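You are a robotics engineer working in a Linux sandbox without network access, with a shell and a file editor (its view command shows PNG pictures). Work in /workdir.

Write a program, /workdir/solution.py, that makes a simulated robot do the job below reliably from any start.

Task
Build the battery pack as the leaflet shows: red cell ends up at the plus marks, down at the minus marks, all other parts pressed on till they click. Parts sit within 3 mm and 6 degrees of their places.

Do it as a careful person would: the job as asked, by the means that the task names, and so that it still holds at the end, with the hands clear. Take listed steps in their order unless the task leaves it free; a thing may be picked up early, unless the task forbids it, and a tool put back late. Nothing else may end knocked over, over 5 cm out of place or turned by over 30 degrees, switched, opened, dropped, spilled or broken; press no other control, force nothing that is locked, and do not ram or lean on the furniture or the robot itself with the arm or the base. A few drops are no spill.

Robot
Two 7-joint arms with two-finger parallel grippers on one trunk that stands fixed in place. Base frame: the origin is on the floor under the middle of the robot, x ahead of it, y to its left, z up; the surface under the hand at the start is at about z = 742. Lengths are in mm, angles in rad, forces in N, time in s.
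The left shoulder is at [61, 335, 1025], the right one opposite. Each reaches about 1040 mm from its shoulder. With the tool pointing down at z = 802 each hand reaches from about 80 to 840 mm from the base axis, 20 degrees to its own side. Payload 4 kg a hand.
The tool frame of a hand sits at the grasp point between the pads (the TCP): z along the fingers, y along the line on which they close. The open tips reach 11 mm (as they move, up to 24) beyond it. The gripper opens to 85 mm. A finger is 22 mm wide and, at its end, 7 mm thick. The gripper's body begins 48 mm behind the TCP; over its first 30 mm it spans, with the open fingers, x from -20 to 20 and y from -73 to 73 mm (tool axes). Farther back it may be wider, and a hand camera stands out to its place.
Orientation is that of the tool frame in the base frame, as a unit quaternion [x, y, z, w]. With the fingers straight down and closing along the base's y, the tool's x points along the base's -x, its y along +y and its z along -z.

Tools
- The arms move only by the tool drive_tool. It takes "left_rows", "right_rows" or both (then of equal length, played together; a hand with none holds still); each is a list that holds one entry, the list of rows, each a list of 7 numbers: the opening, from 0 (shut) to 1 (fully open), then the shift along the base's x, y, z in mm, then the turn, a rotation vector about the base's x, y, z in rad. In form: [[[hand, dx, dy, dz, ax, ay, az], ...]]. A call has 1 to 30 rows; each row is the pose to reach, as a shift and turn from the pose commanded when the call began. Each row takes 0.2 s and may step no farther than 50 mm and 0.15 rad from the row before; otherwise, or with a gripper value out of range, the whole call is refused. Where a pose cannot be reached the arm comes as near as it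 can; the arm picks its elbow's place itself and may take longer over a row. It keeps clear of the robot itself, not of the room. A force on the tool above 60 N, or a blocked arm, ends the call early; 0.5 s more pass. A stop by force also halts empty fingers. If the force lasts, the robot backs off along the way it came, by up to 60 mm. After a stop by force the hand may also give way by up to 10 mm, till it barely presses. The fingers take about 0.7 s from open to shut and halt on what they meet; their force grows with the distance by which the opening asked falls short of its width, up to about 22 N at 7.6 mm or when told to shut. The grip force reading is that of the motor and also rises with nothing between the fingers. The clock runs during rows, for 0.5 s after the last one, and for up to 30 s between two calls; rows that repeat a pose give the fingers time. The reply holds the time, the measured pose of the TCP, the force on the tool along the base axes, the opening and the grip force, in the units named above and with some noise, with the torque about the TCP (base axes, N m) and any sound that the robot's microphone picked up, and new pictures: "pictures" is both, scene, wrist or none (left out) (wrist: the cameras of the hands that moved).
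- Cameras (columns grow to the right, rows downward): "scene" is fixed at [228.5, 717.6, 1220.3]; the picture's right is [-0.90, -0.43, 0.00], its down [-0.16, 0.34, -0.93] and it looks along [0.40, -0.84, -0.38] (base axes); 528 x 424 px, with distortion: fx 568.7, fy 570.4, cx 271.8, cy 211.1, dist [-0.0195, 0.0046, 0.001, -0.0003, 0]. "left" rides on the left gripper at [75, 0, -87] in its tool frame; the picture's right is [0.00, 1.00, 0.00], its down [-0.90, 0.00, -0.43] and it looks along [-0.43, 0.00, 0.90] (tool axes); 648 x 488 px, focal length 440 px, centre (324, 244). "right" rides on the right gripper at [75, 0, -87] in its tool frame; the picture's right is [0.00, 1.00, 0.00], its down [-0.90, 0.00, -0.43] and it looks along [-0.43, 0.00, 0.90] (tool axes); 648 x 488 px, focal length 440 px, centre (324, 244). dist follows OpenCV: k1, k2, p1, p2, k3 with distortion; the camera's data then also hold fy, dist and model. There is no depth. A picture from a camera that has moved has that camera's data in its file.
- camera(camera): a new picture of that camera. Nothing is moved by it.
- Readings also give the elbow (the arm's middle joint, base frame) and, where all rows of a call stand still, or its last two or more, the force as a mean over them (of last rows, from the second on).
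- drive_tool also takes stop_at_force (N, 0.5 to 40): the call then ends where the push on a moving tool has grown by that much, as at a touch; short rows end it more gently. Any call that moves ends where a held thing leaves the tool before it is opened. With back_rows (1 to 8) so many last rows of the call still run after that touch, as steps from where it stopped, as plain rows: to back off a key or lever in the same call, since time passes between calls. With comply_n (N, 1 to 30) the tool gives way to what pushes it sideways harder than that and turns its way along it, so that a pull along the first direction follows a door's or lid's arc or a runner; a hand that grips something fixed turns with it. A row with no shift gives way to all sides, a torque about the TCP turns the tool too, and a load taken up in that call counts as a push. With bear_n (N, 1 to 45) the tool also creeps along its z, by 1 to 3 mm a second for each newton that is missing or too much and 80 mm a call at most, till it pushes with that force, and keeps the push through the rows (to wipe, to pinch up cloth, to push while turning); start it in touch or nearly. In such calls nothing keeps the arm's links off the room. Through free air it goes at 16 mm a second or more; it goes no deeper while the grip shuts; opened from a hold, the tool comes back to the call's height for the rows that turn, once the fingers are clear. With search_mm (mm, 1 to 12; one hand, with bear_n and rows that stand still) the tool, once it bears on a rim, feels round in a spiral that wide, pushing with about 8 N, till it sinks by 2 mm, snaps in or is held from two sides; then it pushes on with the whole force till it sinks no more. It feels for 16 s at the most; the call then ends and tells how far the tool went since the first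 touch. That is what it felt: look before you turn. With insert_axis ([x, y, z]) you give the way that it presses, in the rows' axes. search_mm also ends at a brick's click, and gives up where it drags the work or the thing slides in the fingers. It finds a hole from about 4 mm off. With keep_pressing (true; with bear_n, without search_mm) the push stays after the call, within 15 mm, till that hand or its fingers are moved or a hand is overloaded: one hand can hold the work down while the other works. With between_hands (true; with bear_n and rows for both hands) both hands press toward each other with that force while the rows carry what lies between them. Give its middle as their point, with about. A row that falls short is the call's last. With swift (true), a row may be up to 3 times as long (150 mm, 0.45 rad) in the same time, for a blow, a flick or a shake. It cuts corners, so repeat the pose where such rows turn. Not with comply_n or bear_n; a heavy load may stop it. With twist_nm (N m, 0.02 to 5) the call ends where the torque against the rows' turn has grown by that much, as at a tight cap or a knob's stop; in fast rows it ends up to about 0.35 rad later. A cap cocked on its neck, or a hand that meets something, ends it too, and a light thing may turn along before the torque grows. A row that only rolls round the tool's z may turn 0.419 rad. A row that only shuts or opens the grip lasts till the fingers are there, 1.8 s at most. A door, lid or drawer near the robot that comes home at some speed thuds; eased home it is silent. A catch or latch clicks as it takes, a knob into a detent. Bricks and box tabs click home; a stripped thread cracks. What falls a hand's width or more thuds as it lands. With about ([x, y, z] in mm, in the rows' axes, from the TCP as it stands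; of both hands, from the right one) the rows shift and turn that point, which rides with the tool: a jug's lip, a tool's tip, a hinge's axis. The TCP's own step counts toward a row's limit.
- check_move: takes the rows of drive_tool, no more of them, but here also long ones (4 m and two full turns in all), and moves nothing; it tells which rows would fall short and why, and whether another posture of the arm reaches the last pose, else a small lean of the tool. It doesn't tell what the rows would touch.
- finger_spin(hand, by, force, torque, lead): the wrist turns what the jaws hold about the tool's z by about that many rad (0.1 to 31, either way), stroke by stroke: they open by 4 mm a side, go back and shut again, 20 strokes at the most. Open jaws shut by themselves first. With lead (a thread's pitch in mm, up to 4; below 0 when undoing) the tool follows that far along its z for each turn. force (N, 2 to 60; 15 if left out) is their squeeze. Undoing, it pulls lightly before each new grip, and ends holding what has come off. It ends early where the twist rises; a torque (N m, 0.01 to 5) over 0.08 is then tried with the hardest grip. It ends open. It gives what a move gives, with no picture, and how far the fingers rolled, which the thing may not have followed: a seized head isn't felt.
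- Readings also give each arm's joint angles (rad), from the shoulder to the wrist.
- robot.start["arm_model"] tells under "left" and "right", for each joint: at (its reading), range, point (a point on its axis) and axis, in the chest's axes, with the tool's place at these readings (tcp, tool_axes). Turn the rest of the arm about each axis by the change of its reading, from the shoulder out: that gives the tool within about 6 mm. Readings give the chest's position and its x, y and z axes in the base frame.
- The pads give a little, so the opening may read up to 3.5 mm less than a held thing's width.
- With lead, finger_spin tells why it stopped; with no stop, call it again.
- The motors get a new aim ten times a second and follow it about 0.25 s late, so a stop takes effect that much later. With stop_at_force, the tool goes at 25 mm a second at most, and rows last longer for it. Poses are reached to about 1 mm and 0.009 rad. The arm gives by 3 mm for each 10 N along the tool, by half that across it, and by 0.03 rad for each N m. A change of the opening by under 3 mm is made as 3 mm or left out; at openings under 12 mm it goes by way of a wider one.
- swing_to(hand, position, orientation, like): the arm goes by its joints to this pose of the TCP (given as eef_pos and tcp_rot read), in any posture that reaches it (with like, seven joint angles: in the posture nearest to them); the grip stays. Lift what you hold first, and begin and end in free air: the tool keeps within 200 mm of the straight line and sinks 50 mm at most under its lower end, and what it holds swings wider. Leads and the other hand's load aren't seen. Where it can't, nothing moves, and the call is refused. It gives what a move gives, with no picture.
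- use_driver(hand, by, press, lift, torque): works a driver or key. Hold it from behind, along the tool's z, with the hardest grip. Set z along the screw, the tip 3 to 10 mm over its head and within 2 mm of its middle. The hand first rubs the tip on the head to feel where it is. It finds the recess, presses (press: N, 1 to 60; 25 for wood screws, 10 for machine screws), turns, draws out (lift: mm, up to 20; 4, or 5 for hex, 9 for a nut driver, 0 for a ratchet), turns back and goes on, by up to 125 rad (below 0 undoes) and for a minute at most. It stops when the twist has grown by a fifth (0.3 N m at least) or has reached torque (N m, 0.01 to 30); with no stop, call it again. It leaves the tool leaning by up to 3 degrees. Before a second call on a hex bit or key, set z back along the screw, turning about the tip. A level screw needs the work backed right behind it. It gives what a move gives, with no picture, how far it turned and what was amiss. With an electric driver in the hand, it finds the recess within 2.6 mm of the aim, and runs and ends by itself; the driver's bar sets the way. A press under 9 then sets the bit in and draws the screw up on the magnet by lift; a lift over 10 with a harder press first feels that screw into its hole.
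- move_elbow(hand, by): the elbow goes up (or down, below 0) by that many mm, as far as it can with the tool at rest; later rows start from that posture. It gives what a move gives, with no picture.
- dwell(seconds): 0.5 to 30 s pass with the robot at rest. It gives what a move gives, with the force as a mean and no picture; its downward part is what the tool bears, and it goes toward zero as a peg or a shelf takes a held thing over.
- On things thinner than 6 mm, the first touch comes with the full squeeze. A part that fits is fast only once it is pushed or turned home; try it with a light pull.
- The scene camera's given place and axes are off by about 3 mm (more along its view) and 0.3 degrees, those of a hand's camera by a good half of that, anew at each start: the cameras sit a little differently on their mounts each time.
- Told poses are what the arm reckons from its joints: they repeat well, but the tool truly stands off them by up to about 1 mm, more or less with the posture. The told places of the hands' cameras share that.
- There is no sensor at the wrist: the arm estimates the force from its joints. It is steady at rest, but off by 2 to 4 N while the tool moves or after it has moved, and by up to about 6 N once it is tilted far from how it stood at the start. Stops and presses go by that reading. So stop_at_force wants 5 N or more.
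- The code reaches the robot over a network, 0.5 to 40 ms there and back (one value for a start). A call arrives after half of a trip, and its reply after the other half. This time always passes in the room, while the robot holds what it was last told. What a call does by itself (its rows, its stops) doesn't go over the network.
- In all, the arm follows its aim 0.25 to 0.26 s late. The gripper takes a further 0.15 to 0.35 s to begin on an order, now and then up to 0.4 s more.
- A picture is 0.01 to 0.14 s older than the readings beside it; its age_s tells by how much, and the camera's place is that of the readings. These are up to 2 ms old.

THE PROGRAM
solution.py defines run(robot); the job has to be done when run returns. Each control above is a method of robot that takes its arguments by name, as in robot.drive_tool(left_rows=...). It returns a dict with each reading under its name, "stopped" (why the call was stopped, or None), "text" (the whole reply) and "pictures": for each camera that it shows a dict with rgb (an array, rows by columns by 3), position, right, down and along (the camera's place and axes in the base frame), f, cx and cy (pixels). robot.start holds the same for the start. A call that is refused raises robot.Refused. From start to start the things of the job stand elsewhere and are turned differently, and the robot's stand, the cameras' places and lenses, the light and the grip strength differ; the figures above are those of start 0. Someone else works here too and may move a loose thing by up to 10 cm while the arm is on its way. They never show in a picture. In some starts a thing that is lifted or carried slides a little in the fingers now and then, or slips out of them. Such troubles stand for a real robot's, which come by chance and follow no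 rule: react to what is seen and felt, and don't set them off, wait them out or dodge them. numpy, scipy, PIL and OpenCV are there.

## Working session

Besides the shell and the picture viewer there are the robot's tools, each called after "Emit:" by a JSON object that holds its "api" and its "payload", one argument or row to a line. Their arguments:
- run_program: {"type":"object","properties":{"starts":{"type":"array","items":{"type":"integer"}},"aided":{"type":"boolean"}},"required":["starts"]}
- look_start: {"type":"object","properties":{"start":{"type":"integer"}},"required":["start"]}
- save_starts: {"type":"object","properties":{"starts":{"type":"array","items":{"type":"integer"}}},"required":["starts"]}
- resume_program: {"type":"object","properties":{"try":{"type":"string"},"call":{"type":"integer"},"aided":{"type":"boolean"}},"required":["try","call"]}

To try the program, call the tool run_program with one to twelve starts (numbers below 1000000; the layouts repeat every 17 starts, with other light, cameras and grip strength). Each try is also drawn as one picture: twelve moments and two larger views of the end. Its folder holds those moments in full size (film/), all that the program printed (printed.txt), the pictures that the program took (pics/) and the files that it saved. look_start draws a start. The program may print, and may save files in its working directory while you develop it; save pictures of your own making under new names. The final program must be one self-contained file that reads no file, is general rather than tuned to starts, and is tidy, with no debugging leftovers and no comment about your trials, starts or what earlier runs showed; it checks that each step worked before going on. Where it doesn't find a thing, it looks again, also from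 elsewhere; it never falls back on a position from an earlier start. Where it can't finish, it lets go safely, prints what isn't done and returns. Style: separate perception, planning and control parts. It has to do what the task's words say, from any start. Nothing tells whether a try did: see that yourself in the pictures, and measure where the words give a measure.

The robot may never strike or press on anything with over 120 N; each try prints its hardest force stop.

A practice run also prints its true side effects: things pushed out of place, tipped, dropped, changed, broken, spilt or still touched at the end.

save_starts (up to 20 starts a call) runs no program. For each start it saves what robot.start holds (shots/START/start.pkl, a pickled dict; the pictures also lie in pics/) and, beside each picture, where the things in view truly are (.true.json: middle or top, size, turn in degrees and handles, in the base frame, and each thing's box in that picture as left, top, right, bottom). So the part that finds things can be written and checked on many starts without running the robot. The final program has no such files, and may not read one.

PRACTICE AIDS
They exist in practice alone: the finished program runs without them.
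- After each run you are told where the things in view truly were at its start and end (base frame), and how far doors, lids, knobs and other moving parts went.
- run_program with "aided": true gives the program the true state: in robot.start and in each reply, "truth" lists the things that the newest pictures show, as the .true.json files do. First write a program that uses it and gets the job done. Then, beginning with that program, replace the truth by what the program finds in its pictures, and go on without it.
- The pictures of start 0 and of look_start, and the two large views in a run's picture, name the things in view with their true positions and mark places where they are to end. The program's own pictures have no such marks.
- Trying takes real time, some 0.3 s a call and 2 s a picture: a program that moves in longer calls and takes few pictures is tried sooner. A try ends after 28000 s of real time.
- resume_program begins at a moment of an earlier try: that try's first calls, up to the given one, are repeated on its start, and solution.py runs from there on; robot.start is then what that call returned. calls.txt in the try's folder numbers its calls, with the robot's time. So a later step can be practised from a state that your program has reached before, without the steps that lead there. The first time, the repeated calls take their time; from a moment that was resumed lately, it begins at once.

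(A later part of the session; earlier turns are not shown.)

```bash
cd /workdir && cat src/h_build.py
```

```text
# ======================================================================================
# Control: the job
# ======================================================================================

PARK = {"left": tool_down((290, 330, 1100), 70), "right": tool_down((290, -330, 1100), -70)}
HUB = {"left": tool_down((420, 170, 1050), 70), "right": tool_down((420, -170, 1050), -70)}
SURVEY = [("left", tool_down((480, 170, 1080), 40)), ("left", tool_down((630, 70, 1070), 35)),
          ("left", tool_down((400, -20, 1080), 90)), ("right", tool_down((400, -80, 1080), -90)),
          ("right", tool_down((500, -250, 1080), -80)), ("right", tool_down((670, -290, 1070), -40)),
          ("right", tool_down((610, -70, 1070), -25))]
WIDE_OPEN = 86.0
TOUCH = 8.0         # the force that ends a move where nothing should be in the way
ATTEMPTS = 14       # carries and fresh starts for one seat


@dataclass
class Load:
    """A part in a hand."""
    thing: Thing
    hand: str
    grip: Grip
    frame: np.ndarray       # in the tool's frame


class Builder:
    """Looks, plans and moves, one part after the other."""

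    def __init__(self, robot):
        self.rig = Rig(robot)
        self.arms = {hand: Arm(robot.start, hand) for hand in HANDS}
        self.cameras = {hand: HandCamera() for hand in HANDS}
        self.scene = self.planner = self.load = None
        self.away = set(HANDS)      # the hands that are not parked
        self.tours = 0

    # ---- moving ------------------------------------------------------------------

    def posture(self, hand, tool):
        return self.arms[hand].solve(tool[None])[0][0]

    def move(self, hand, *goals, **options):
        """A straight move that should meet nothing."""
        self.check(self.rig.drive(hand, *goals, **options))

    def check(self, stopped=None):
        load = self.load
        if load and (self.rig.width(load.hand) < 4 or "left the tool" in (stopped or "")):
            self.load = None
            load.thing.lose(self.rig.tool(load.hand) @ load.frame)
            raise Trouble(f"the {load.thing.kind.name} slipped out of the hand")
        if stopped:
            raise Trouble(stopped)

    def swing(self, hand, tool):
        """Goes to a pose in free air on a way that keeps clear of everything known."""
        arm, way = self.arms[hand], [self.posture(hand, tool)]
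        if self.scene:
            load = [carry(self.load.frame, studs(self.load.thing.kind.shape.solids, 9.0))
                    for _ in range(bool(self.load and self.load.hand == hand))]
            router = Router(arm, self.scene, round(self.rig.width(hand)), load)
            way = router.route(self.rig.joints(hand), way[0], self.posture(hand, HUB[hand]))
        for joints in way[:-1]:
            self.hop(hand, joints)
        self.hop(hand, way[-1], tool)

    def hop(self, hand, joints, tool=None, splits=3):
        """One swing to a posture; two shorter ones where the robot refuses it."""
        try:
            stopped = self.rig.swing(hand, self.arms[hand].forward(joints[None])[0][0] if tool is None else tool, joints)
        except Trouble:
            LOG('REFUSED', self.rig.joints(hand), joints.round(2))
            if not splits:
                raise
            self.hop(hand, (self.rig.joints(hand) + joints) / 2, None, splits - 1)
            return self.hop(hand, joints, tool, splits - 1)
        self.check(stopped)

    def park(self, hand):
        if hand in self.away:
            self.swing(hand, PARK[hand])
            self.away.discard(hand)

    def travel(self, hand, tool):
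        """Brings a hand to a pose over the table, with the other one out of its way."""
        self.park(HANDS[hand == HANDS[0]])
        self.away.add(hand)
        self.swing(hand, tool)

    @contextmanager
    def visit(self, hand, hover, dodge=0.0):
        """Brings a hand over a place for some work down there, and up again however that ends."""
        self.travel(hand, hover)
        try:
            yield
        finally:
            back = self.rig.aim[hand] @ shift(z=-dodge)
            top = shift(z=max((hover - back)[2, 3], 0)) @ back
            stopped = self.rig.drive(hand, back, top, step=20)
            if stopped:
                self.rig.drive(hand, top, step=20)
            self.check(stopped)

    # ---- looking -----------------------------------------------------------------

    def look(self, hand):
        view = self.cameras[hand].view(self.rig.shot(hand))
        KEEP(self, view)
        return view

    def look_from(self, hand, tool):
        self.travel(hand, tool)
        if self.rig.width(hand) < WIDE_OPEN - 5:
            self.move(hand, width=WIDE_OPEN)
        return self.look(hand)

    def survey(self):
        """The first look at the table."""
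        start = self.rig.robot.start
        shots = [(hand, Shot(start["pictures"][hand], self.rig.tool(hand), self.rig.width(hand))) for hand in HANDS]
        for hand, tool in SURVEY:
            self.travel(hand, tool)
            shots.append((hand, self.rig.shot(hand)))
        for hand in HANDS:
            self.cameras[hand].calibrate([shot for owner, shot in shots if owner == hand])
        views = [self.cameras[hand].view(shot) for hand, shot in shots]
        self.scene = Scene(views)
        self.scene.search(views, self.scene.things)
        self.planner = Planner(self.arms, self.scene, self.rig.joints)
        if any(thing.frame is None for thing in self.scene.things):
            self.tour()

    def tour(self):
        """Looks over the whole table again, each time from other places."""
        self.tours += 1
        lower, roll = shift(z=-25 * (self.tours % 3)), turn("z", 12 * (self.tours % 4) - 18)
        self.scene.review([self.look_from(hand, lower @ tool @ roll) for hand, tool in SURVEY])

    def look_round(self, thing):
        """Looks for a lost thing near where it was, from more and more sides, and then everywhere."""
        point, thing.last_seen, views = thing.last_seen, None, []
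        for hand, tool in self.planner.viewpoints(point):
            views.append(self.look_from(hand, tool))
            if len(views) > 1:
                self.scene.review(views, np.r_[point[:2], TABLE_Z])
            if thing.frame is not None:
                return
        self.tour()

    def find(self, seat):
        """Makes sure of the places of the base and of a part for a seat."""
        for thing in self.scene.things:
            if thing.frame is None and thing.last_seen is not None:
                self.look_round(thing)
        for name in ("base", seat.kind.name):
            if not self.scene.known(name):
                self.tour()
        for name in ("base", seat.kind.name):
            if not self.scene.known(name):
                raise Trouble(f"the {name} is not to be found")

    def watch_load(self, *anchors):
        """Sees anew, in one picture, how the load sits in the hand and where some things are."""
        load = self.load
        view = self.look(load.hand)
        load.frame = self.scene.in_hand(load.thing.kind, load.frame, view, load.grip.firm)
        for thing in anchors:
            if not self.scene.track(thing, [view], [(load.thing.kind.shape, view.tool @ load.frame)]):
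                raise Trouble(f"the {thing.kind.name} is not where it was")

    # ---- handling ----------------------------------------------------------------

    def take(self, thing, hold):
        hand = hold.hand
        with self.visit(hand, shift(z=LIFT) @ hold.tool):
            self.move(hand, width=hold.opening)
            thing.frame, view = hold.frame, self.look(hand)
            if not self.scene.track(thing, [view]) or spread(thing.kind.shape, thing.frame, hold.frame) > 6:
                raise Trouble(f"the {thing.kind.name} is not where it was")
            tool = thing.frame @ hold.grip.tool
            thing.lose(thing.frame)
            if not self.rig.drive(hand, shift(z=LIFT - 25) @ tool, tool, stop_at_force=TOUCH):
                self.rig.drive(hand, width=0)
            LOG('grip', self.rig.width(hand), 'servo', (self.rig.tool(hand) - tool)[:3, 3].round(1), self.rig.force(hand))
            if abs(self.rig.width(hand) - hold.grip.width) > 4:
                self.rig.drive(hand, width=hold.opening)
                self.planner.setbacks.append(hold)
                raise Trouble(f"the fingers missed the {thing.kind.name}")
            error = (inverse(self.rig.tool(hand)) @ tool)[:3, 3] * (1, 0, 1)
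            self.load = Load(thing, hand, hold.grip, shift(*error) @ inverse(hold.grip.tool))

    def tool_for(self, frame, height=0.0):
        """The tool pose that has the load at a height over a pose."""
        return shift(z=height) @ frame @ inverse(self.load.frame)

    def offset(self, frame):
        """How far the load is from a pose."""
        return (self.rig.tool(self.load.hand) @ self.load.frame - frame)[:3, 3]

    def lower(self, frame, height, force, step):
        """Lowers the load to a height over a pose, or till it bears with a force. Returns whether it bore."""
        stopped = self.rig.drive(self.load.hand, self.tool_for(frame, height), step=step, stop_at_force=force)
        self.check()
        return bool(stopped)

    def release(self, opening):
        load, self.load = self.load, None
        load.thing.frame = self.rig.tool(load.hand) @ load.frame
        self.rig.drive(load.hand, width=opening)

    def set_down(self, hold):
        thing = self.load.thing
        with self.visit(hold.hand, self.tool_for(hold.frame, LIFT)):
            self.watch_load()
            self.move(hold.hand, self.tool_for(hold.frame, LIFT - 20))
            if not self.lower(hold.frame, 8, TOUCH, 45):
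                self.lower(hold.frame, -12, 5, 1.0)
            LOG('set down', self.offset(hold.frame).round(1), self.rig.force(hold.hand))
            if self.offset(hold.frame)[2] > 15:
                self.planner.setbacks.append(hold)
                raise Trouble(f"something lies where the {thing.kind.name} was to go")
            self.release(hold.opening)
        self.scene.settle(thing)

    def line_up(self, goal, height):
        """Holds the load over a pose. Returns the pose to aim at, which makes up for the arm's lag."""
        hand = self.load.hand
        for _ in range(3):
            lag = ((self.rig.aim[hand] - self.rig.tool(hand)) @ self.load.frame)[:2, 3]
            aim = shift(*np.clip(lag, -1, 1)) @ goal
            self.move(hand, self.tool_for(aim, height), step=12)
            LOG('lag', lag.round(1), 'now', self.offset(goal).round(1))
            if np.linalg.norm(self.offset(goal)[:2]) < 1.0:
                break
        return aim

    def push_home(self, hand, depth, force):
        """Pushes straight down with up to a force, and eases off again."""
        rig, travel = self.rig, depth + 0.6 * force
        if not rig.drive(hand, shift(z=-travel) @ rig.aim[hand], step=max(1.3, travel / 27), stop_at_force=force):
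            LOG('no stop', rig.force(hand), (rig.tool(hand) - rig.aim[hand])[:3, 3].round(1))
            rig.drive(hand, shift(z=(rig.tool(hand) - rig.aim[hand])[2, 3]) @ rig.aim[hand])

    def insert(self, seat, hold):
        """Puts the load into its seat, correcting the aim from pictures till it goes in."""
        hand, base, shape, clicks = hold.hand, self.scene.base, seat.kind.shape, self.rig.clicks
        place, hover = inverse(base.frame) @ hold.frame, seat.entry + 8
        dodge, across = shift(*-seat.dodge * hold.tool[:3, 2] * (1, 1, 0)), hold.frame[:3, 1]
        peek = shift(*seat.peek * across * np.sign(across @ (self.arms[hand].shoulder - hold.frame[:3, 3])))
        with self.visit(hand, peek @ dodge @ self.tool_for(hold.frame, LIFT), seat.dodge):
            self.watch_load(base)
            if spread(shape, self.load.frame, inverse(hold.grip.tool)) > 8 + 0.1 * shape.radius:
                raise Trouble(f"the {seat.kind.name} has slid too far in the fingers")
            high, low = (peek @ self.tool_for(base.frame @ place, height) for height in (LIFT - 3, hover))
            self.move(hand, dodge @ high, dodge @ low, low, stop_at_force=TOUCH)
            for _ in range(4):
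                self.watch_load(base)
                goal = base.frame @ place
                if seat.peek:
                    self.move(hand, self.tool_for(goal, hover), step=12)
                bore = self.lower(self.line_up(goal, seat.entry + 4), -14, 14, 1.3)
                height = self.offset(goal)[2]
                LOG('ended', self.offset(goal).round(1), self.rig.force(hand), 'clicks', self.rig.clicks)
                if self.rig.clicks > clicks or (bore and height < seat.catch):
                    if seat.button and self.rig.clicks == clicks:
                        self.push_home(hand, max(height, 0), 30)
                        LOG('pushed', self.offset(goal).round(1), self.rig.force(hand), 'clicks', self.rig.clicks)
                    return self.release(hold.opening)
                self.move(hand, self.tool_for(goal, hover), peek @ self.tool_for(goal, hover), step=12)
            self.planner.setbacks.append(hold)
            raise Trouble(f"{seat.label} would not go in")

    def press(self, thing, seat):
        """Pushes a part home with the shut fingertips."""
        hold = self.planner.pressing(thing, self.scene.base.frame @ seat.frame @ shift(*seat.button), self.away)
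        self.move(hold.hand, width=0)
        with self.visit(hold.hand, shift(z=LIFT) @ hold.tool):
            self.rig.drive(hold.hand, shift(z=seat.catch + 2) @ hold.tool, stop_at_force=TOUCH)
            self.push_home(hold.hand, seat.catch + 9, 36)
            LOG('pressed', (self.rig.tool(hold.hand) - hold.tool)[:3, 3].round(1) + (0, 0, 2.5), self.rig.force(hold.hand), 'clicks', self.rig.clicks)
        self.move(hold.hand, width=WIDE_OPEN)

    # ---- the steps of the leaflet ------------------------------------------------

    def fill(self, seat):
        """Works at one seat till its part is home, and starts afresh after whatever goes wrong."""
        scene, clicks, stuck, trouble = self.scene, self.rig.clicks, False, None
        self.planner.setbacks.clear()
        for _ in range(ATTEMPTS):
            try:
                if self.load:
                    self.set_down(self.planner.aside(self.load))
                self.find(seat)
                thing = scene.occupant(seat)
                if thing and not seat.button:
                    return scene.join(thing, seat)
                if stuck or not thing:
                    stuck, (thing, move) = False, self.planner.choose(seat)
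                    LOG('PLAN', seat.label, thing.middle.round(), move.take.hand, 'seats' if move.seats else 'table', round(move.cost, 1))
                    self.take(thing, move.take)
                    if not move.seats:
                        self.set_down(move.leave)
                        continue
                    self.insert(seat, move.leave)
                if seat.button and self.rig.clicks == clicks:
                    stuck = True
                    self.press(thing, seat)
                if scene.confirm(thing, seat, [self.look(*self.away)]) and not seat.button:
                    return scene.join(thing, seat)
                thing.lose(self.rig.tool(*self.away))
                trouble = "it does not go home"
            except Trouble as cause:
                LOG('TROUBLE', cause)
                trouble = cause
            if seat.button and self.rig.clicks > clicks:
                return scene.join(thing, seat)
        raise Trouble(f"{seat.label} could not be fitted: {trouble}")

    def build(self):
        self.survey()
        for seat in SEATS:
            if seat not in self.scene.seated:
                self.fill(seat)

    def finish(self):
        """Lets go of what is still held, and clears the hands away."""
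        with suppress(Trouble):
            if self.load:
                self.set_down(self.planner.aside(self.load))
        with suppress(Trouble):
            if self.load:
                hand = self.load.hand
                with self.visit(hand, self.rig.aim[hand]):
                    self.rig.drive(hand, shift(z=TABLE_Z - self.rig.aim[hand][2, 3]) @ self.rig.aim[hand], stop_at_force=5)
                    self.release(self.load.grip.width + 14)
        for hand in HANDS:
            with suppress(Trouble):
                self.park(hand)


def run(robot):
    builder = Builder(robot)
    try:
        builder.build()
        print("The battery pack is built.")
    except Trouble as trouble:
        seated = builder.scene.seated if builder.scene else ()
        print(f"Stopped: {trouble}. Not fitted: {', '.join(seat.label for seat in SEATS if seat not in seated)}.")
    finally:
        builder.finish()
```

```bash
cd /workdir && cat src/f_plan.py src/g_rig.py
```

```text
# ======================================================================================
# Planning: grips, and the moves that bring a part to its seat
# ======================================================================================

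@dataclass(eq=False)
class Seat:
    """A part's place in the pack."""
    label: str
    kind: Kind
    frame: np.ndarray       # in the base's frame
    entry: float            # how high over its place the part first meets what takes it
    catch: float            # how high over it a well aimed part may stop under a light push
    button: tuple = None    # the point on which the part is pressed till it clicks
    dodge: float = 0.0      # the hand comes down this far back along its axis, to pass an overhang
    peek: float = 0.0       # the part is held this far aside for a look, as it would hide the base


SEATS = [*(Seat("a cell with its red end up", KINDS["cell"], shift(x, 0, 39.5), 16, 9) for x in SOCKET_X[::2]),
         *(Seat("a cell with its red end down", KINDS["cell"], shift(x, 0, 39.5) @ OVERTURNED, 16, 9)
           for x in SOCKET_X[1::2]),
         Seat("the holder", KINDS["holder"], shift(0, 0, 66), 17, 6, (13, 0, 18), peek=35.0),
         *(Seat("a link", KINDS["link"], shift(x, 0, 74), 10, 6, (0, 0, 23)) for x in SOCKET_X[1::2] + 13),
         Seat("the cap", KINDS["cap"], shift(SOCKET_X[0], 0, 74), 10, 6, (0, 0, 29)),
         Seat("the module", KINDS["module"], shift(158, 0, 11), 7, 9, (0, 0, 20)),
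         Seat("the fuse", KINDS["fuse"], shift(-150, 0, 8), 9, 9, (0, 0, 32), dodge=22.0)]


@dataclass(eq=False)
class Grip:
    """One way to hold a part."""
    tool: np.ndarray        # in the part's frame
    width: float
    cost: float
    firm: bool              # the pads lie flat on the part, so that it can be fitted with this grip


def grips(axis, width, anchor, reach, tilts=range(-165, 181, 15), turns=(0,), rolls=(0,), cost=0.0):
    """Grips that close along an axis of the part, tilted about it, with the pads' corners
    `reach` beyond a point. A roll sets the pads askew, which brings a far part within reach."""
    closing = {"x": turn("z", 90), "y": np.eye(4), "z": turn("y", 90) @ turn("z", 90)}[axis]
    for tilt, half_turn, roll in itertools.product(tilts, turns, rolls):
        slant = math.radians(abs((tilt + 45) % 90 - 45))
        depth = (reach - 8 * math.sin(slant)) / math.cos(slant)
        tool = (shift(*anchor) @ closing @ turn("x", roll) @ turn("y", 180 + tilt) @ turn("z", half_turn)
                @ shift(z=depth - tip_reach(width)))
        yield Grip(tool, width, cost + abs(roll) / 4, roll == 0)


BOTH_WAYS, ASKEW = (0, 180), (-15, 15)
FROM_ABOVE, FROM_ASIDE = range(-45, 46, 15), [*range(-135, -44, 15), *range(45, 136, 15)]
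GRIPS = {
    "cell": [*grips("y", 21, (0, 0, 18), 7, range(-90, 91, 15)),
             *grips("y", 21, (0, 0, -18), 7, range(90, 271, 15)),
             *grips("y", 21, (0, 0, 0), 6, FROM_ASIDE, cost=0.5),
             *grips("z", 70, (0, 0, 0), 6, (0,), BOTH_WAYS, cost=4.0)],
    "holder": [grip for x in (0, -40, 40, -75, 75) for rolls, reach in (((0,), 5.5), (ASKEW, -1))
               for grip in grips("y", 31, (x, 0, 9), reach, FROM_ABOVE, BOTH_WAYS, rolls, cost=abs(x) / 20)],
    "link": [*grips("y", 22.6, (0, 0, 16), 3.5), *grips("x", 50, (0, 0, 16), 3.5, cost=1.0),
             *grips("y", 22.6, (0, 0, 16), 3.5, FROM_ABOVE, rolls=ASKEW)],
    "cap": [*grips("y", 24, (0, 0, 16), 3.5)],
    "module": [*grips("x", 30, (0, 0, 14), 3.5, turns=BOTH_WAYS), *grips("y", 50, (0, 0, 14), 3.5, turns=BOTH_WAYS),
               *grips("x", 30, (0, 0, 14), 3.5, FROM_ABOVE, BOTH_WAYS, ASKEW)],
    "fuse": [*grips("x", 28.8, (0, 0, 10), 2.0, (-60, -45, -30, 30, 45, 60)),
             *grips("x", 28.8, (0, 0, 17), 2.0, cost=1.5), *grips("z", 32, (0, 0, 16), 2.0, cost=5.0)],
    "press": [Grip(shift(z=2.5) @ turn("y", 180 + tilt) @ shift(8 * np.sign(tilt), 0, -tip_reach(0)), 0, abs(tilt) / 5, True)
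              for tilt in range(-30, 31, 10)],
    "look": [Grip(turn("z", yaw) @ shift(-45 - 2.4 * pitch, 0, 100 - pitch) @ turn("y", 180 - pitch), 71, 0.0, False)
             for yaw in range(0, 360, 30) for pitch in (-25, 0, 20)]}
TWINS = {name: np.array([turn("z", 360 * index / count) for index in range(count)]) for name, count in
         {"cell": 24, "cap": 24, "link": 2, "fuse": 2, "holder": 1, "module": 1, "press": 24, "look": 1}.items()}
LIFT = 90.0         # a hand comes down to a part, and leaves, by this much
HOPELESS = 1000.0   # the cost of a way that does not lead to the seat


@dataclass
class Hold:
    """How a hand takes or leaves a part at one place."""
    hand: str
    grip: Grip
    frame: np.ndarray       # of the part
    opening: float

    @property
    def tool(self):
        return self.frame @ self.grip.tool


@dataclass
class Move:
    """One carry of a part, and what it and the carries after it cost."""
    take: Hold
    leave: Hold
    seats: bool             # it ends on the base and not on the table
    cost: float


class Place:
    """A pose of a part, with the cost of holding it there for each hand and grip."""

    MARGINS = (7.0, 3.0)        # between the open pads and the part
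    FINGER_TOLL = np.array([np.inf, 5.0, 2.0, 0.6, 0.0, 0.0])       # by the grade of their clearance
    BODY_TOLL = np.array([np.inf, 12.0, 5.0, 2.0, 0.6, 0.0])
    STEEPEST = 62.0

    def __init__(self, planner, name, frame, relief, dodge=0.0):
        self.grips, twins, margins = GRIPS[name], TWINS[name], self.MARGINS[dodge > 0:]
        if len(twins) > 2 and abs(frame[2, 2]) < 0.99:
            frame = frame @ turn("z", math.degrees(math.atan2(frame[2, 1], frame[2, 0])))
        self.frames = frame @ twins
        tools = self.frames @ np.array([grip.tool for grip in self.grips])[:, None]
        tools[..., :2, 3] -= dodge * tools[..., :2, 2]
        pitch = np.degrees(np.arccos(np.clip(-tools[..., 2, 2], -1, 1)))
        costs = np.full((len(HANDS), *pitch.shape), np.inf)
        steep = pitch < self.STEEPEST
        for index, hand in enumerate(HANDS):
            costs[index, steep] = planner.posture_cost(hand, tools[steep]) + (pitch[steep] / 20) ** 2
        widths = np.array([grip.width for grip in self.grips])
        crowding = np.full((len(margins), *pitch.shape), np.inf)
        for width, (index, margin) in itertools.product(set(widths), enumerate(margins)):
            some = np.isfinite(costs).any(axis=0) & (widths == width)[:, None]
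            fingers, body = hand_points(width, width + 2 * margin)
            crowding[index, some] = 0.8 * index + np.maximum(self.FINGER_TOLL[relief.grade(tools[some], fingers, 1.5)],
                                                             self.BODY_TOLL[relief.grade(tools[some], body, 4.0)])
        costs += crowding.min(axis=0) + np.array([grip.cost for grip in self.grips])[:, None]
        for hold in planner.setbacks:
            if hold.grip in self.grips and np.linalg.norm((hold.frame - frame)[:3, 3]) < 25:
                costs[HANDS.index(hold.hand)] += 8 * (np.linalg.norm(
                    tools[..., :3, :3] - hold.tool[:3, :3], axis=(-2, -1)) < 0.5)
        self.openings = widths[:, None] + 2 * np.array(margins)[crowding.argmin(axis=0)]
        self.twins, self.costs = costs.argmin(axis=2), costs.min(axis=2).ravel()

    def hold(self, choice):
        hand, grip = divmod(choice, len(self.grips))
        twin = self.twins[hand, grip]
        return Hold(HANDS[hand], self.grips[grip], self.frames[twin], self.openings[grip, twin])


class Planner:
    """Chooses hands, grips and, where one carry will not do, places to set a part down in between."""

    REGRASP = 12.0      # the cost of setting a part down and taking it anew

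    def __init__(self, arms, scene, joints):
        self.arms, self.scene, self.joints = arms, scene, joints
        self.setbacks = []      # the holds that have failed at the present seat

    def posture_cost(self, hand, tools):
        """The cost of coming down to each of some tool poses; infinite where the arm can't."""
        arm = self.arms[hand]
        (low, reached), (high, also) = arm.solve(tools), arm.solve(shift(z=LIFT) @ tools)
        good = reached & also & (abs(high - low).max(axis=1) < 0.8)
        costs = np.full(len(tools), np.inf)
        room = np.minimum(*(arm.room_left(joints[good], self.scene.room.fixtures) for joints in (low, high)))
        costs[good] = (np.where(room > 8, 2 * ramp(room, 40, 8), np.inf) + 2 * ramp(high[good, 3], 0.7, 0.3)
                       + ramp(abs(low[good, 4]), 1.2, 2.2) + 0.15 * abs(low[good, 6] - self.joints(hand)[6]))
        return costs

    def relief(self, middle, *but):
        return Relief([self.scene.room.ground, *self.scene.bodies(*but)], middle - 280, middle + 280, 1.0,
                      (1.5, 3, 5, 8, 12))

    def place(self, thing, frame, dodge=0.0):
        return Place(self, thing.kind.name, frame, self.relief(frame[:3, 3], thing), dodge)

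    def spots(self, thing):
        """Free places on the table on which a part may be set down."""
        room, kind = self.scene.room, thing.kind
        relief = Relief(self.scene.bodies(thing), GRID[0, 0], GRID[-1, -1] + 1, GRID_STEP, [0])
        free = GRID_STEP * cv2.distanceTransform(
            ((relief.heights == 0) & room.holds(GRID, 30)).astype(np.uint8), cv2.DIST_L2, 3)
        worth = np.minimum(free, 110) - 0.12 * np.hypot(GRID[..., 0] - 480, GRID[..., 1])
        worth[(GRID[..., 0] < 320) | (abs(GRID[..., 0] - room.mat_low[0]) < 30)] = -np.inf
        for _ in range(4):
            spot = GRID.reshape(-1, 3)[worth.argmax()]
            worth[np.linalg.norm(GRID - spot, axis=-1) < 110] = -np.inf
            near = self.relief(spot, thing)
            for rest in map(kind.resting, kind.rests[:kind.steady]):
                round_top = len(TWINS[kind.name]) > 2 and abs(rest[2, 2]) > 0.9
                x, y, _ = carry(rest, kind.shape.centre[None])[0]
                for yaw in range(0, 360, 360 if round_top else 30):
                    frame = pose(spot + room.floor(spot) * UP) @ turn("z", yaw) @ shift(-x, -y) @ rest
                    if free.ravel()[relief.cells(carry(frame, kind.shape.skin[0]))].min() > 15:
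                        yield Place(self, kind.name, frame, near)

    def seat_place(self, thing, seat):
        """A seat asks for a firm grip, and more of its pose than a place on the table does."""
        place = self.place(thing, self.scene.base.frame @ seat.frame, seat.dodge)
        place.costs = np.where([grip.firm for grip in place.grips] * len(HANDS), 2 * place.costs, np.inf)
        return place

    def direct(self, start, goal):
        choice = (start.costs + goal.costs).argmin()
        return Move(start.hold(choice), goal.hold(choice), True, (start.costs + goal.costs)[choice])

    def roundabout(self, thing, start, goal):
        """The first carry of the cheapest way that leads over the table."""
        spots = list(self.spots(thing))
        if not spots:
            raise Trouble("there is no free place on the table")
        costs = np.array([spot.costs for spot in spots])
        onward = (costs + goal.costs).min(axis=1)
        for _ in range(2):
            onward = np.minimum(onward, (costs + (costs + onward[:, None]).min(axis=0)).min(axis=1) + self.REGRASP)
        totals = start.costs + costs + np.minimum(onward, HOPELESS)[:, None] + self.REGRASP
        spot, choice = np.unravel_index(totals.argmin(), totals.shape)
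        return Move(start.hold(choice), spots[spot].hold(choice), False, totals[spot, choice])

    def on_base(self, thing):
        """A part that has fallen on the base is in the way of the others."""
        points = carry(inverse(self.scene.base.frame) @ thing.frame, thing.kind.shape.corners)
        return (BASE.gaps(points * (1, 1, 0))[:, 0] < 1e-6).any()

    def choose(self, seat):
        """The part that is easiest to bring to a seat, and its next carry."""
        things = self.scene.known(seat.kind.name)
        things = [thing for thing in things if self.on_base(thing)] or things
        goal = self.seat_place(things[0], seat)
        starts = [self.place(thing, thing.frame) for thing in things]
        moves = [self.direct(start, goal) for start in starts]
        if min(move.cost for move in moves) > 2 * self.REGRASP:
            moves = [min(move, self.roundabout(thing, start, goal), key=lambda way: way.cost)
                     for move, thing, start in zip(moves, things, starts)]
        thing, move = min(zip(things, moves), key=lambda pair: pair[1].cost)
        if move.cost > HOPELESS:
            raise Trouble("no hand can bring it to its place")
        return thing, move

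    def aside(self, load):
        """Where to set down what a hand holds."""
        choice = HANDS.index(load.hand) * len(GRIPS[load.thing.kind.name]) + GRIPS[load.thing.kind.name].index(load.grip)
        spot = min(self.spots(load.thing), key=lambda place: place.costs[choice], default=None)
        if spot is None or spot.costs[choice] > HOPELESS:
            raise Trouble("there is no free place on the table")
        return spot.hold(choice)

    def options(self, name, frame, busy, *but):
        """The ways to press on or look at a point, cheapest first. A hand that is at work is preferred."""
        place = Place(self, name, frame, self.relief(frame[:3, 3], *but))
        costs = place.costs + np.repeat([2.0 * (hand not in busy) for hand in HANDS], len(place.grips))
        holds = [place.hold(choice) for choice in np.argsort(costs) if np.isfinite(costs[choice])]
        if not holds:
            raise Trouble(f"no hand can {name} there")
        return holds

    def pressing(self, thing, frame, busy):
        return self.options("press", frame, busy, thing)[0]

    def viewpoints(self, point):
        """Hands and tool poses for a few views of a place on the table, from different sides."""
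        holds = self.options("look", shift(*point[:2], TABLE_Z), HANDS)
        for _ in range(4):
            if holds:
                yield holds[0].hand, shift(z=LIFT) @ holds[0].tool
                holds = [hold for hold in holds if np.linalg.norm((hold.tool - holds[0].tool) @ (75, 0, -87, 1)) > 120]


# ======================================================================================
# Control: the robot's basic moves
# ======================================================================================

class Rig:
    """The robot, moved by absolute poses."""

    def __init__(self, robot):
        self.robot, self.reading = robot, dict(robot.start)
        self.aim = {hand: self.tool(hand) for hand in HANDS}
        self.opening = {hand: 1.0 for hand in HANDS}
        self.clicks = 0

    def tool(self, hand):
        return pose(self.reading[hand + "_eef_pos"],
                    Rotation.from_quat(self.reading[hand + "_tcp_rot"]).as_matrix())

    def joints(self, hand):
        return np.array(self.reading[hand + "_joint angles"])

    def width(self, hand):
        return self.reading[hand + "_width"]

    def force(self, hand):
        return np.array(self.reading[hand + "_contact_force"])

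    def call(self, control, **arguments):
        """Returns why the call was stopped, or None."""
        try:
            reply = control(**arguments)
        except self.robot.Refused as refusal:
            raise Trouble(f"the robot refused a move: {refusal}") from None
        self.reading.update(reply)
        self.clicks += bool(re.search("heard.*(snap|click)", reply["text"]))
        LOG('   ', control.__name__, reply['time_s'], reply['stopped'] or '', [l for l in reply['text'].split('\n') if ':' not in l or not l.startswith(('left', 'right', 'chest', 'time', 'stopped'))])
        return reply["stopped"]

    def drive(self, hand, *goals, width=None, step=45.0, **options):
        """Goes through some poses by straight lines. Returns why it stopped, or None."""
        if width is not None:
            self.opening[hand] = 0.0 if width <= 0 else min((width + 1.2) / 88, 1.0)
        start, rows = self.aim[hand], [np.zeros(6)]
        for goal in goals or [start]:
            way = np.r_[(goal - start)[:3, 3], rotation_between(start, goal)]
            count = max(np.linalg.norm((way - rows[-1])[:3]) / step, np.linalg.norm((way - rows[-1])[3:]) / 0.1, 1)
            rows.extend(np.linspace(rows[-1], way, math.ceil(count) + 1)[1:])
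        stopped = self.call(self.robot.drive_tool, **options,
                            **{hand + "_rows": [[[self.opening[hand], *row.tolist()] for row in rows[1:]]]})
        if not stopped:
            self.aim[hand] = goal
        elif "on the row's line" in stopped:
            along = unit((rows[-1] - rows[-2])[:3])
            self.aim[hand] = shift(*along * (along @ (self.tool(hand) - goal)[:3, 3])) @ goal
        else:
            self.aim[hand] = self.tool(hand)
        return stopped

    def swing(self, hand, goal, joints):
        """Goes by the joints to a pose. Returns why it stopped, or None."""
        stopped = self.call(self.robot.swing_to, hand=hand, position=goal[:3, 3].tolist(), like=joints.tolist(),
                            orientation=Rotation.from_matrix(goal[:3, :3]).as_quat().tolist())
        self.aim[hand] = self.tool(hand) if stopped else goal
        return stopped

    def shot(self, hand):
        picture = self.robot.camera(camera=hand)["pictures"][hand]
        self.last_shot, self.last_hand = (picture, self.tool(hand), self.width(hand)), hand  # DEV
        return Shot(picture, self.tool(hand), self.width(hand))
```

```bash
cd /workdir && cat src/d_scene.py
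```

```text
# ======================================================================================
# Perception: the things on the table
# ======================================================================================

@dataclass(eq=False)
class Kind:
    """A sort of thing: its shape, how many there are, and how it is told from the rest."""
    name: str
    shape: Shape
    count: int
    keys: list          # the paints that give it away, each with its middle and its size
    rests: list         # the turns in which it can lie on a level top
    steady: int = 1     # in how many of the first of those it may be set down
    flip: object = None     # the half turn after which it looks much the same

    def resting(self, rest):
        return shift(z=-carry(rest, self.shape.corners)[:, 2].min()) @ rest


UPRIGHT, OVERTURNED, ON_SIDE, ON_END = np.eye(4), turn("x", 180), turn("x", 90), turn("y", 90)
ABOUT = turn("z", 180)
KINDS = {kind.name: kind for kind in [
    Kind("base", BASE, 1, [(RED, (-106, 0, 60), 22)], [UPRIGHT]),
    Kind("holder", HOLDER, 1, [(RED, (-107, 0, 12), 22)], [UPRIGHT, ON_SIDE]),
    Kind("rack", RACK, 1, [(LIGHT, (0, 0, 4), 100)], [UPRIGHT], flip=ABOUT),
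    Kind("stand", STAND, 1, [(LIGHT, (0, 0, 3), 60)], [UPRIGHT], flip=ABOUT),
    Kind("cell", CELL, 7, [(TEAL, (0, 0, 0), 20), (RED, (0, 0, 32), 18), (LIGHT, (0, 0, -35), 14)],
         [UPRIGHT, OVERTURNED, ON_SIDE], 3, shift(z=-8) @ OVERTURNED),
    Kind("link", LINK, 3, [(BLUE, (0, 0, 16), 28)], [UPRIGHT, OVERTURNED, ON_SIDE, ON_END], 3),
    Kind("module", MODULE, 1, [(BOARD, (0, 0, 14), 30)],
         [UPRIGHT, OVERTURNED, ON_SIDE, turn("x", -90), ON_END, turn("y", -90)], 6, ABOUT),
    Kind("fuse", FUSE, 1, [(ORANGE, (0, 0, 21), 20)], [turn("x", 88), OVERTURNED, ON_END, UPRIGHT]),
    Kind("cap", CAP, 1, [(RED, (0, 0, 16), 20)], [UPRIGHT, ON_SIDE, OVERTURNED], 2)]}

GRID_STEP = 4.0
GRID = np.stack(np.mgrid[120:1080:GRID_STEP, -720:560:GRID_STEP, 0:1], axis=-1)[:, :, 0]


def paint_plan(views, paint, height):
    """A plan of the level `height`: the share of the views that show a paint there."""
    fits, news = np.array([view.evidence(shift(z=height)[None], GRID.reshape(-1, 3), paint) for view in views]
                          ).swapaxes(0, 1)
    return ((fits * news).sum(axis=0) / (news.sum(axis=0) + 0.3)).reshape(GRID.shape[:2])


def peaks(plan, size, count):
    """The places of the plan's highest hills of about that size."""
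    plan = cv2.GaussianBlur(plan, (0, 0), size / 3 / GRID_STEP)
    tops = (plan == cv2.dilate(plan, np.ones((5, 5), np.uint8))) & (plan > 0.12)
    return GRID[tops][np.argsort(-plan[tops])[:count]]


class Room:
    """The table and what stands fixed round it, placed by the edges of the green mat."""

    def __init__(self, views):
        green = (paint_plan(views, MAT, TABLE_Z) > 0.4).astype(np.uint8)
        _, labels, stats, _ = cv2.connectedComponentsWithStats(
            cv2.morphologyEx(green, cv2.MORPH_OPEN, np.ones((5, 5), np.uint8)))
        if len(stats) < 2:
            raise Trouble("the work mat is not in sight")
        mat = GRID[labels == 1 + stats[1:, cv2.CC_STAT_AREA].argmax()]
        low = mat.min(axis=0)[:2] - GRID_STEP / 2
        self.place(low, np.array([low[0] + 520, mat[:, 1].max() + GRID_STEP / 2]), views)

    def place(self, mat_low, mat_high, views):
        self.mat_low, self.mat_high = (front, right), (_, left) = mat_low, mat_high
        self.low, self.high = self.mat_low - (260, 65), self.mat_high + (20, 40)
        (near, wall), (back, far) = self.low, self.high
        self.walls = Shape([block(-900, back, wall - 300, wall, 0, 2000, ANY),
                            block(back, back + 300, wall - 300, 1500, 0, 2000, ANY),
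                            block(front + 255, back, far + 85, 1500, 0, TABLE_Z + 270, ANY)])
        self.other_kit = Shape([block(front + 20, back, far + 8, 1500, 0, TABLE_Z + 35, BLUE),
                                block(front - 5, back, left + 13, 1500, 0, TABLE_Z + 1, BLUE)])
        self.ground = Shape([block(-900, back, wall, 1500, 0, TABLE_Z - 1, ANY),
                             block(front, front + 520, right, left, 0, TABLE_Z + 1, MAT)]), np.eye(4)
        self.fixtures = [(self.walls, np.eye(4)), (self.other_kit, np.eye(4)), (LEAFLET, self.find_leaflet(views))]
        spots = GRID + (TABLE_Z + 1.5) * UP
        self.open = self.holds(GRID) & (LEAFLET.gaps(carry(inverse(self.fixtures[2][1]), spots))[..., 1] > 8)

    def find_leaflet(self, views):
        """The leaflet stands on the mat and faces the robot."""
        (front, right), (back, left) = self.mat_low, self.mat_high
        poses = np.array([shift(x, y, TABLE_Z + 1) @ turn("z", yaw) for x in np.arange(front + 150, back, 30)
                          for y in np.arange(right + 150, left - 120, 40) for yaw in range(-120, -50, 12)])
        scores, fits = paint_score(LEAFLET, poses, views, 150, strictness=30)[0], []
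        while len(fits) < 10 and all(fit.found < 0.47 for fit in fits):
            guess = poses[scores.argmax()]
            scores[np.linalg.norm((poses - guess)[:, :2, 3], axis=1) < 55] = -np.inf
            guess = improve(LEAFLET, guess, views, [20, 25, 0, 0, 0, 0.1], strictness=30)
            fits.append(fit_edges(LEAFLET, guess, views, [9, 9, 0.1, 1e-4, 1e-4, 0.03], reaches=(20, 10, 4)))
        return max(fits, key=lambda fit: fit.found).frame

    def floor(self, point):
        """The height of the top at a point."""
        on_mat = (self.mat_low < point[:2]).all() and (point[:2] < self.mat_high).all()
        return TABLE_Z + (1.0 if on_mat else -1.0)

    def holds(self, points, margin=0.0):
        """Which points lie over this kit's part of the table."""
        return ((self.low + margin < points[..., :2]) & (points[..., :2] < self.high - margin)).all(axis=-1)


@dataclass(eq=False)
class Thing:
    kind: Kind
    frame: np.ndarray = None    # None while it is in a hand or its place is not known
    last_seen: np.ndarray = None

    def lose(self, frame):
        self.frame, self.last_seen = None, frame[:3, 3]

    @property
    def body(self):
        return self.kind.shape, self.frame

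    @property
    def middle(self):
        return carry(self.frame, self.kind.shape.centre[None])[0]


class Scene:
    """Where everything is."""

    def __init__(self, views):
        self.room = Room(views)
        self.things = [Thing(kind) for kind in KINDS.values() for _ in range(kind.count)]
        self.base, self.seated = self.things[0], set()

    def all(self, name):
        return [thing for thing in self.things if thing.kind.name == name]

    def known(self, name):
        return [thing for thing in self.all(name) if thing.frame is not None]

    def bodies(self, *but, near=None):
        """The shapes and poses of the fixtures and of the things whose places are known."""
        return self.room.fixtures + [thing.body for thing in self.things if thing.frame is not None
                                     and thing not in but and (near is None or np.linalg.norm(thing.middle - near) < thing.kind.shape.radius + 130)]

    def settled(self, kind, frame):
        """The pose set flat on the top or the rack under it, or None if it leans or lies higher."""
        up = frame[2, :3]
        ups = np.array([rest[2, :3] for rest in kind.rests])
        if kind.shape in (CELL, CAP):
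            ups[ups[:, 2] ** 2 < 0.5] = unit(up * (1, 1, 0))
        ups = np.vstack([ups, ups * (-1, -1, 1)])
        flat = frame[:3, :3] @ ups[(ups @ up).argmax()]
        axis = np.cross(flat, UP)
        frame = nudged(frame, np.r_[0, 0, 0, axis], kind.shape.centre)
        middle, bottom = carry(frame, kind.shape.centre[None])[0], carry(frame, kind.shape.corners)[:, 2].min()
        floor, rack = self.room.floor(middle), self.all("rack")[0]
        if kind.shape is CELL and rack.frame is not None and abs(up[2]) > 0.9:
            floor += 4.0 * (RACK.gaps(carry(inverse(rack.frame), middle[None]) * (1, 1, 0) + UP).min() < 0)
        level = np.linalg.norm(axis) * kind.shape.radius < 4.0 + 0.02 * kind.shape.radius
        return shift(z=floor - bottom) @ frame if level and abs(bottom - floor) < 6 else None

    def refine(self, kind, frame, views, others):
        """The edge fit near a pose. What lies flat is kept flat."""
        flat, spin = self.settled(kind, frame), 4.0 / kind.shape.radius
        if flat is None:
            fit = fit_edges(kind.shape, frame, views, [3, 3, 2, spin, spin, spin], others)
            flat = self.settled(kind, fit.frame)
            if flat is None:
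                return fit
        return fit_edges(kind.shape, flat, views, [3, 3, 0.3, 0.004, 0.004, spin], others)

    def guesses(self, kind, views):
        """Rough poses round the patches of a kind's paints that no known thing explains."""
        turns = np.array([turn("z", angle) for angle in range(0, 360, 15 if kind.shape.radius < 100 else 5)])
        guesses = []
        for rest, (paint, point, size) in itertools.product(map(kind.resting, kind.rests), kind.keys):
            x, y, height = carry(rest, np.array([point], float))[0]
            if height > 2:
                plan = paint_plan(views, paint, TABLE_Z + height) * self.room.open
                for place in peaks(plan, size, 4 + kind.count):
                    poses = pose(place + TABLE_Z * UP) @ turns @ shift(-x, -y) @ rest
                    guesses.append(poses[paint_score(kind.shape, poses, views, 150, 0.5)[0].argmax()])
        return np.array(guesses).reshape(-1, 4, 4)

    def tumbles(self, kind, views):
        """Rough poses in any turn and at any height, round the places where the views agree on a kind's paint."""
        paint, point, size = kind.keys[0]
        places = (GRID[self.room.open] + (TABLE_Z + np.arange(8, 120, 8))[:, None, None] * UP).reshape(-1, 3)
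        fits, news = np.array([view.evidence(np.eye(4)[None], places, paint) for view in views])[:, :, 0].swapaxes(0, 1)
        votes = np.maximum((news * (2 * fits - 1)).sum(axis=0) - 0.9, 0) ** 2
        if not votes.any():
            return np.zeros((0, 4, 4))
        random, count = np.random.default_rng(0), int(60 * kind.shape.radius) + 4000
        poses = nudged(shift(*np.negative(point)), np.c_[places[random.choice(len(places), count, p=votes / votes.sum())],
                                                         Rotation.random(count, 0).as_rotvec()], np.array(point))
        poses = poses[carry(poses, kind.shape.corners[::5])[..., 2].min(axis=1) > TABLE_Z - 0.3 * kind.shape.radius]
        poses = poses[np.argsort(-paint_score(kind.shape, poses, views, 100, 0.6)[0])[:10]]
        scatter = [5, 5, 5] + [min(0.3, 15 / kind.shape.radius)] * 3
        return np.array([improve(kind.shape, frame, views, scatter) for frame in poses])

    def judge(self, kind, frame, views):
        """The fit near a pose, or near that pose half turned, and how believable it is."""
        shape, verdicts, others = kind.shape, [], self.bodies(near=frame[:3, 3])
        for flip in [UPRIGHT] if kind.flip is None else [UPRIGHT, kind.flip]:
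            fit = self.refine(kind, frame @ flip, views, others)
            frame, (score, seen) = fit.frame, paint_score(shape, fit.frame[None], views)
            leaning = self.settled(kind, frame) is None
            verdicts.append((frame, fit.merit + 0.3 * score[0] / (seen[0] + 50) - 0.15 * leaning))
            if 0: LOG(kind.name, carry(fit.frame, shape.centre[None])[0].round(1), 'tilt %.0f' % np.degrees(np.arccos(np.clip(fit.frame[2, 2], -1, 1))), 'found %.2f len %d ratio %.2f seen %d worth %.2f' % (fit.found, fit.length, score.max() / (seen[0] + 1), seen[0], verdicts[-1][1]))
        return max(verdicts, key=lambda verdict: verdict[1])

    def examine(self, kind, guesses, views):
        """The most believable pose from some guesses at one place: flat ones first, then leaning ones."""
        scatter, best = max(4.0, kind.keys[0][2] / 6), (None, 0.0)
        for lean, guess in itertools.product((0.0, 0.2) if kind.shape.radius < 50 else (0.0,), guesses):
            frame = improve(kind.shape, guess, views, [scatter, scatter, 15 * lean, lean, lean, 0.12], rounds=5)
            best = max(best, self.judge(kind, frame, views), key=lambda verdict: verdict[1])
            if best[1] > (0.75 if lean else 0.9):
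                break
        return best

    def discover(self, kind, views, least):
        """Yields the poses of things of a kind that no known thing explains, the clearest first."""
        guesses, misses = self.guesses(kind, views), 0
        while len(guesses) and misses < 3:
            scores = paint_score(kind.shape, guesses, views, 300, strictness=0.4)[0]
            guesses = guesses[np.argsort(-scores)[:(scores > 15).sum()]]
            if len(guesses):
                middles = carry(guesses, kind.shape.centre[None])[:, 0, :2]
                close = np.flatnonzero(np.linalg.norm(middles - middles[0], axis=1) < 27)[:5]
                frame, worth = self.examine(kind, guesses[close], views)
                guesses, misses = np.delete(guesses, close[0] if worth > least else close, 0), misses + (worth <= least)
                if worth > least:
                    yield frame

    def dig(self, kind, views, least):
        """Like `discover`, but a part may also lie askew, on other things or in a free seat."""
        while True:
            frames = [*itertools.islice(self.discover(kind, views, least), 1)]
            if kind.name in TWINS:
                frames += [*self.tumbles(kind, views)]
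            if self.base.frame is not None:
                frames += [self.base.frame @ seat.frame @ rest for seat in SEATS
                           if seat.kind is kind and seat not in self.seated
                           for rest in ([UPRIGHT, OVERTURNED] if kind.shape is CELL else [UPRIGHT])]
            frame, worth = max((self.judge(kind, frame, views) for frame in frames),
                               key=lambda verdict: verdict[1], default=(None, 0.0))
            LOG('dig', kind.name, len(frames), None if frame is None else frame[:3, 3].round(), round(worth, 2))
            if worth <= least:
                return
            yield frame

    def search(self, views, lost):
        """Looks for lost things in the views: for the clear cases first, then for the hard ones."""
        for view in views:
            view.claim(self.bodies())
        for (finder, least), kind in itertools.product(((self.discover, 0.72), (self.dig, 0.5)),
                                                       dict.fromkeys(thing.kind for thing in lost)):
            wanted = [thing for thing in lost if thing.kind is kind and thing.frame is None]
            for thing, frame in zip(wanted, finder(kind, views, least)):
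                thing.frame = frame
                for view in views:
                    view.claim([thing.body], afresh=False)
        for thing in lost:
            if thing.frame is not None:
                thing.frame = self.refine(thing.kind, thing.frame, views, self.bodies(thing, near=thing.middle)).frame
                LOG('found', thing.kind.name, thing.middle.round(), 'up', thing.frame[2, :3].round(2))

    def track(self, thing, views, in_front=()):
        """Follows a thing that is about where it was. One that is not there is lost."""
        kind, others = thing.kind, [*self.bodies(thing, near=thing.middle), *in_front]
        fit = self.refine(kind, thing.frame, views, others)
        if fit.length > 40 and fit.found < 0.75:
            for view in views:
                view.claim(others)
            wider = improve(kind.shape, thing.frame, views, [6, 6, 0, 0, 0, 4 / kind.shape.radius])
            for guess in [wider] if kind.flip is None else [wider, fit.frame @ kind.flip]:
                other = self.refine(kind, guess, views, others)
                fit = other if other.merit > fit.merit + 0.06 else fit
        LOG('track', thing.kind.name, (fit.frame - thing.frame)[:3, 3].round(1), np.degrees(rotation_between(thing.frame, fit.frame)).round(1), 'found %.2f len %d' % (fit.found, fit.length))
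        thing.frame = fit.frame
        if fit.length > 40 and fit.found < 0.35:
            thing.lose(fit.frame)
        return thing.frame is not None

    def review(self, views, point=None):
        """Follows the known things, or those near a point, and looks for all that are lost."""
        for thing in self.things:
            if thing.frame is not None and (point is None or np.linalg.norm(thing.middle - point) < thing.kind.shape.radius + 150):
                self.track(thing, views)
        self.search(views, [thing for thing in self.things if thing.frame is None])

    def in_hand(self, kind, frame, view, firm):
        """A held part's pose in the tool's frame. The pads leave it free to slide and turn between them."""
        shape, axes, held = kind.shape, view.tool[:3, :3], view.tool @ frame
        others = self.bodies(near=held[:3, 3])
        view.claim(others)
        doubt = [1.5, 0.3, 1.5, 0.004 if firm else 0.1, 1.5 / shape.radius, 0.004]
        fit = fit_edges(shape, held, [view], doubt, others, axes, (14, 7, 4, 2))
        if fit.found < 0.75:
            wider = improve(shape, held, [view], [5, 0, 5, 0 if firm else 0.1, 8 / shape.radius, 0], axes=axes)
            wider = fit_edges(shape, wider, [view], doubt, others, axes, (14, 7, 4, 2))
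            fit = wider if wider.merit > fit.merit + 0.1 else fit
        LOG('in hand', kind.name, (inverse(view.tool) @ fit.frame - frame)[:3, 3].round(1), np.degrees(rotation_between(frame, inverse(view.tool) @ fit.frame)).round(1), 'found %.2f len %d' % (fit.found, fit.length))
        return inverse(view.tool) @ fit.frame

    def settle(self, thing):
        """A part that was let go lies flat, or else it has tumbled and is lost."""
        thing.last_seen, thing.frame = thing.frame[:3, 3], self.settled(thing.kind, thing.frame)

    def occupant(self, seat):
        """The loose part that stands in a seat, home or not, or None."""
        for thing in self.known(seat.kind.name):
            local = inverse(self.base.frame) @ thing.frame
            home = shift(z=-np.clip((local - seat.frame)[2, 3], 0, seat.catch if seat.button else 0)) @ local
            if min(spread(seat.kind.shape, home, seat.frame @ twin) for twin in TWINS[seat.kind.name]) < 4.5:
                return thing
        return None

    def join(self, thing, seat):
        """Makes a part one with the base."""
        self.things.remove(thing)
        self.seated.add(seat)
        solids = [solid.placed(seat.frame) for solid in seat.kind.shape.solids]
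        self.base.kind = replace(self.base.kind, shape=Shape(self.base.kind.shape.solids + solids, BASE.spacing))

    def confirm(self, thing, seat, views):
        """Whether the views show a part in its seat."""
        base, shape = self.base, seat.kind.shape
        thing.frame = base.frame @ seat.frame
        if not self.track(base, views):
            return False
        goal, spin = base.frame @ seat.frame, 2.0 / shape.radius
        fit = fit_edges(shape, goal, views, [2, 2, 0.5, spin, spin, spin], [base.body])
        LOG('confirm', thing.kind.name, (inverse(goal) @ fit.frame)[:3, 3].round(1), np.degrees(rotation_between(goal, fit.frame)).round(1), 'found %.2f len %d' % (fit.found, fit.length))
        return fit.merit > 0.35 and spread(shape, fit.frame, goal) < 4.5
```

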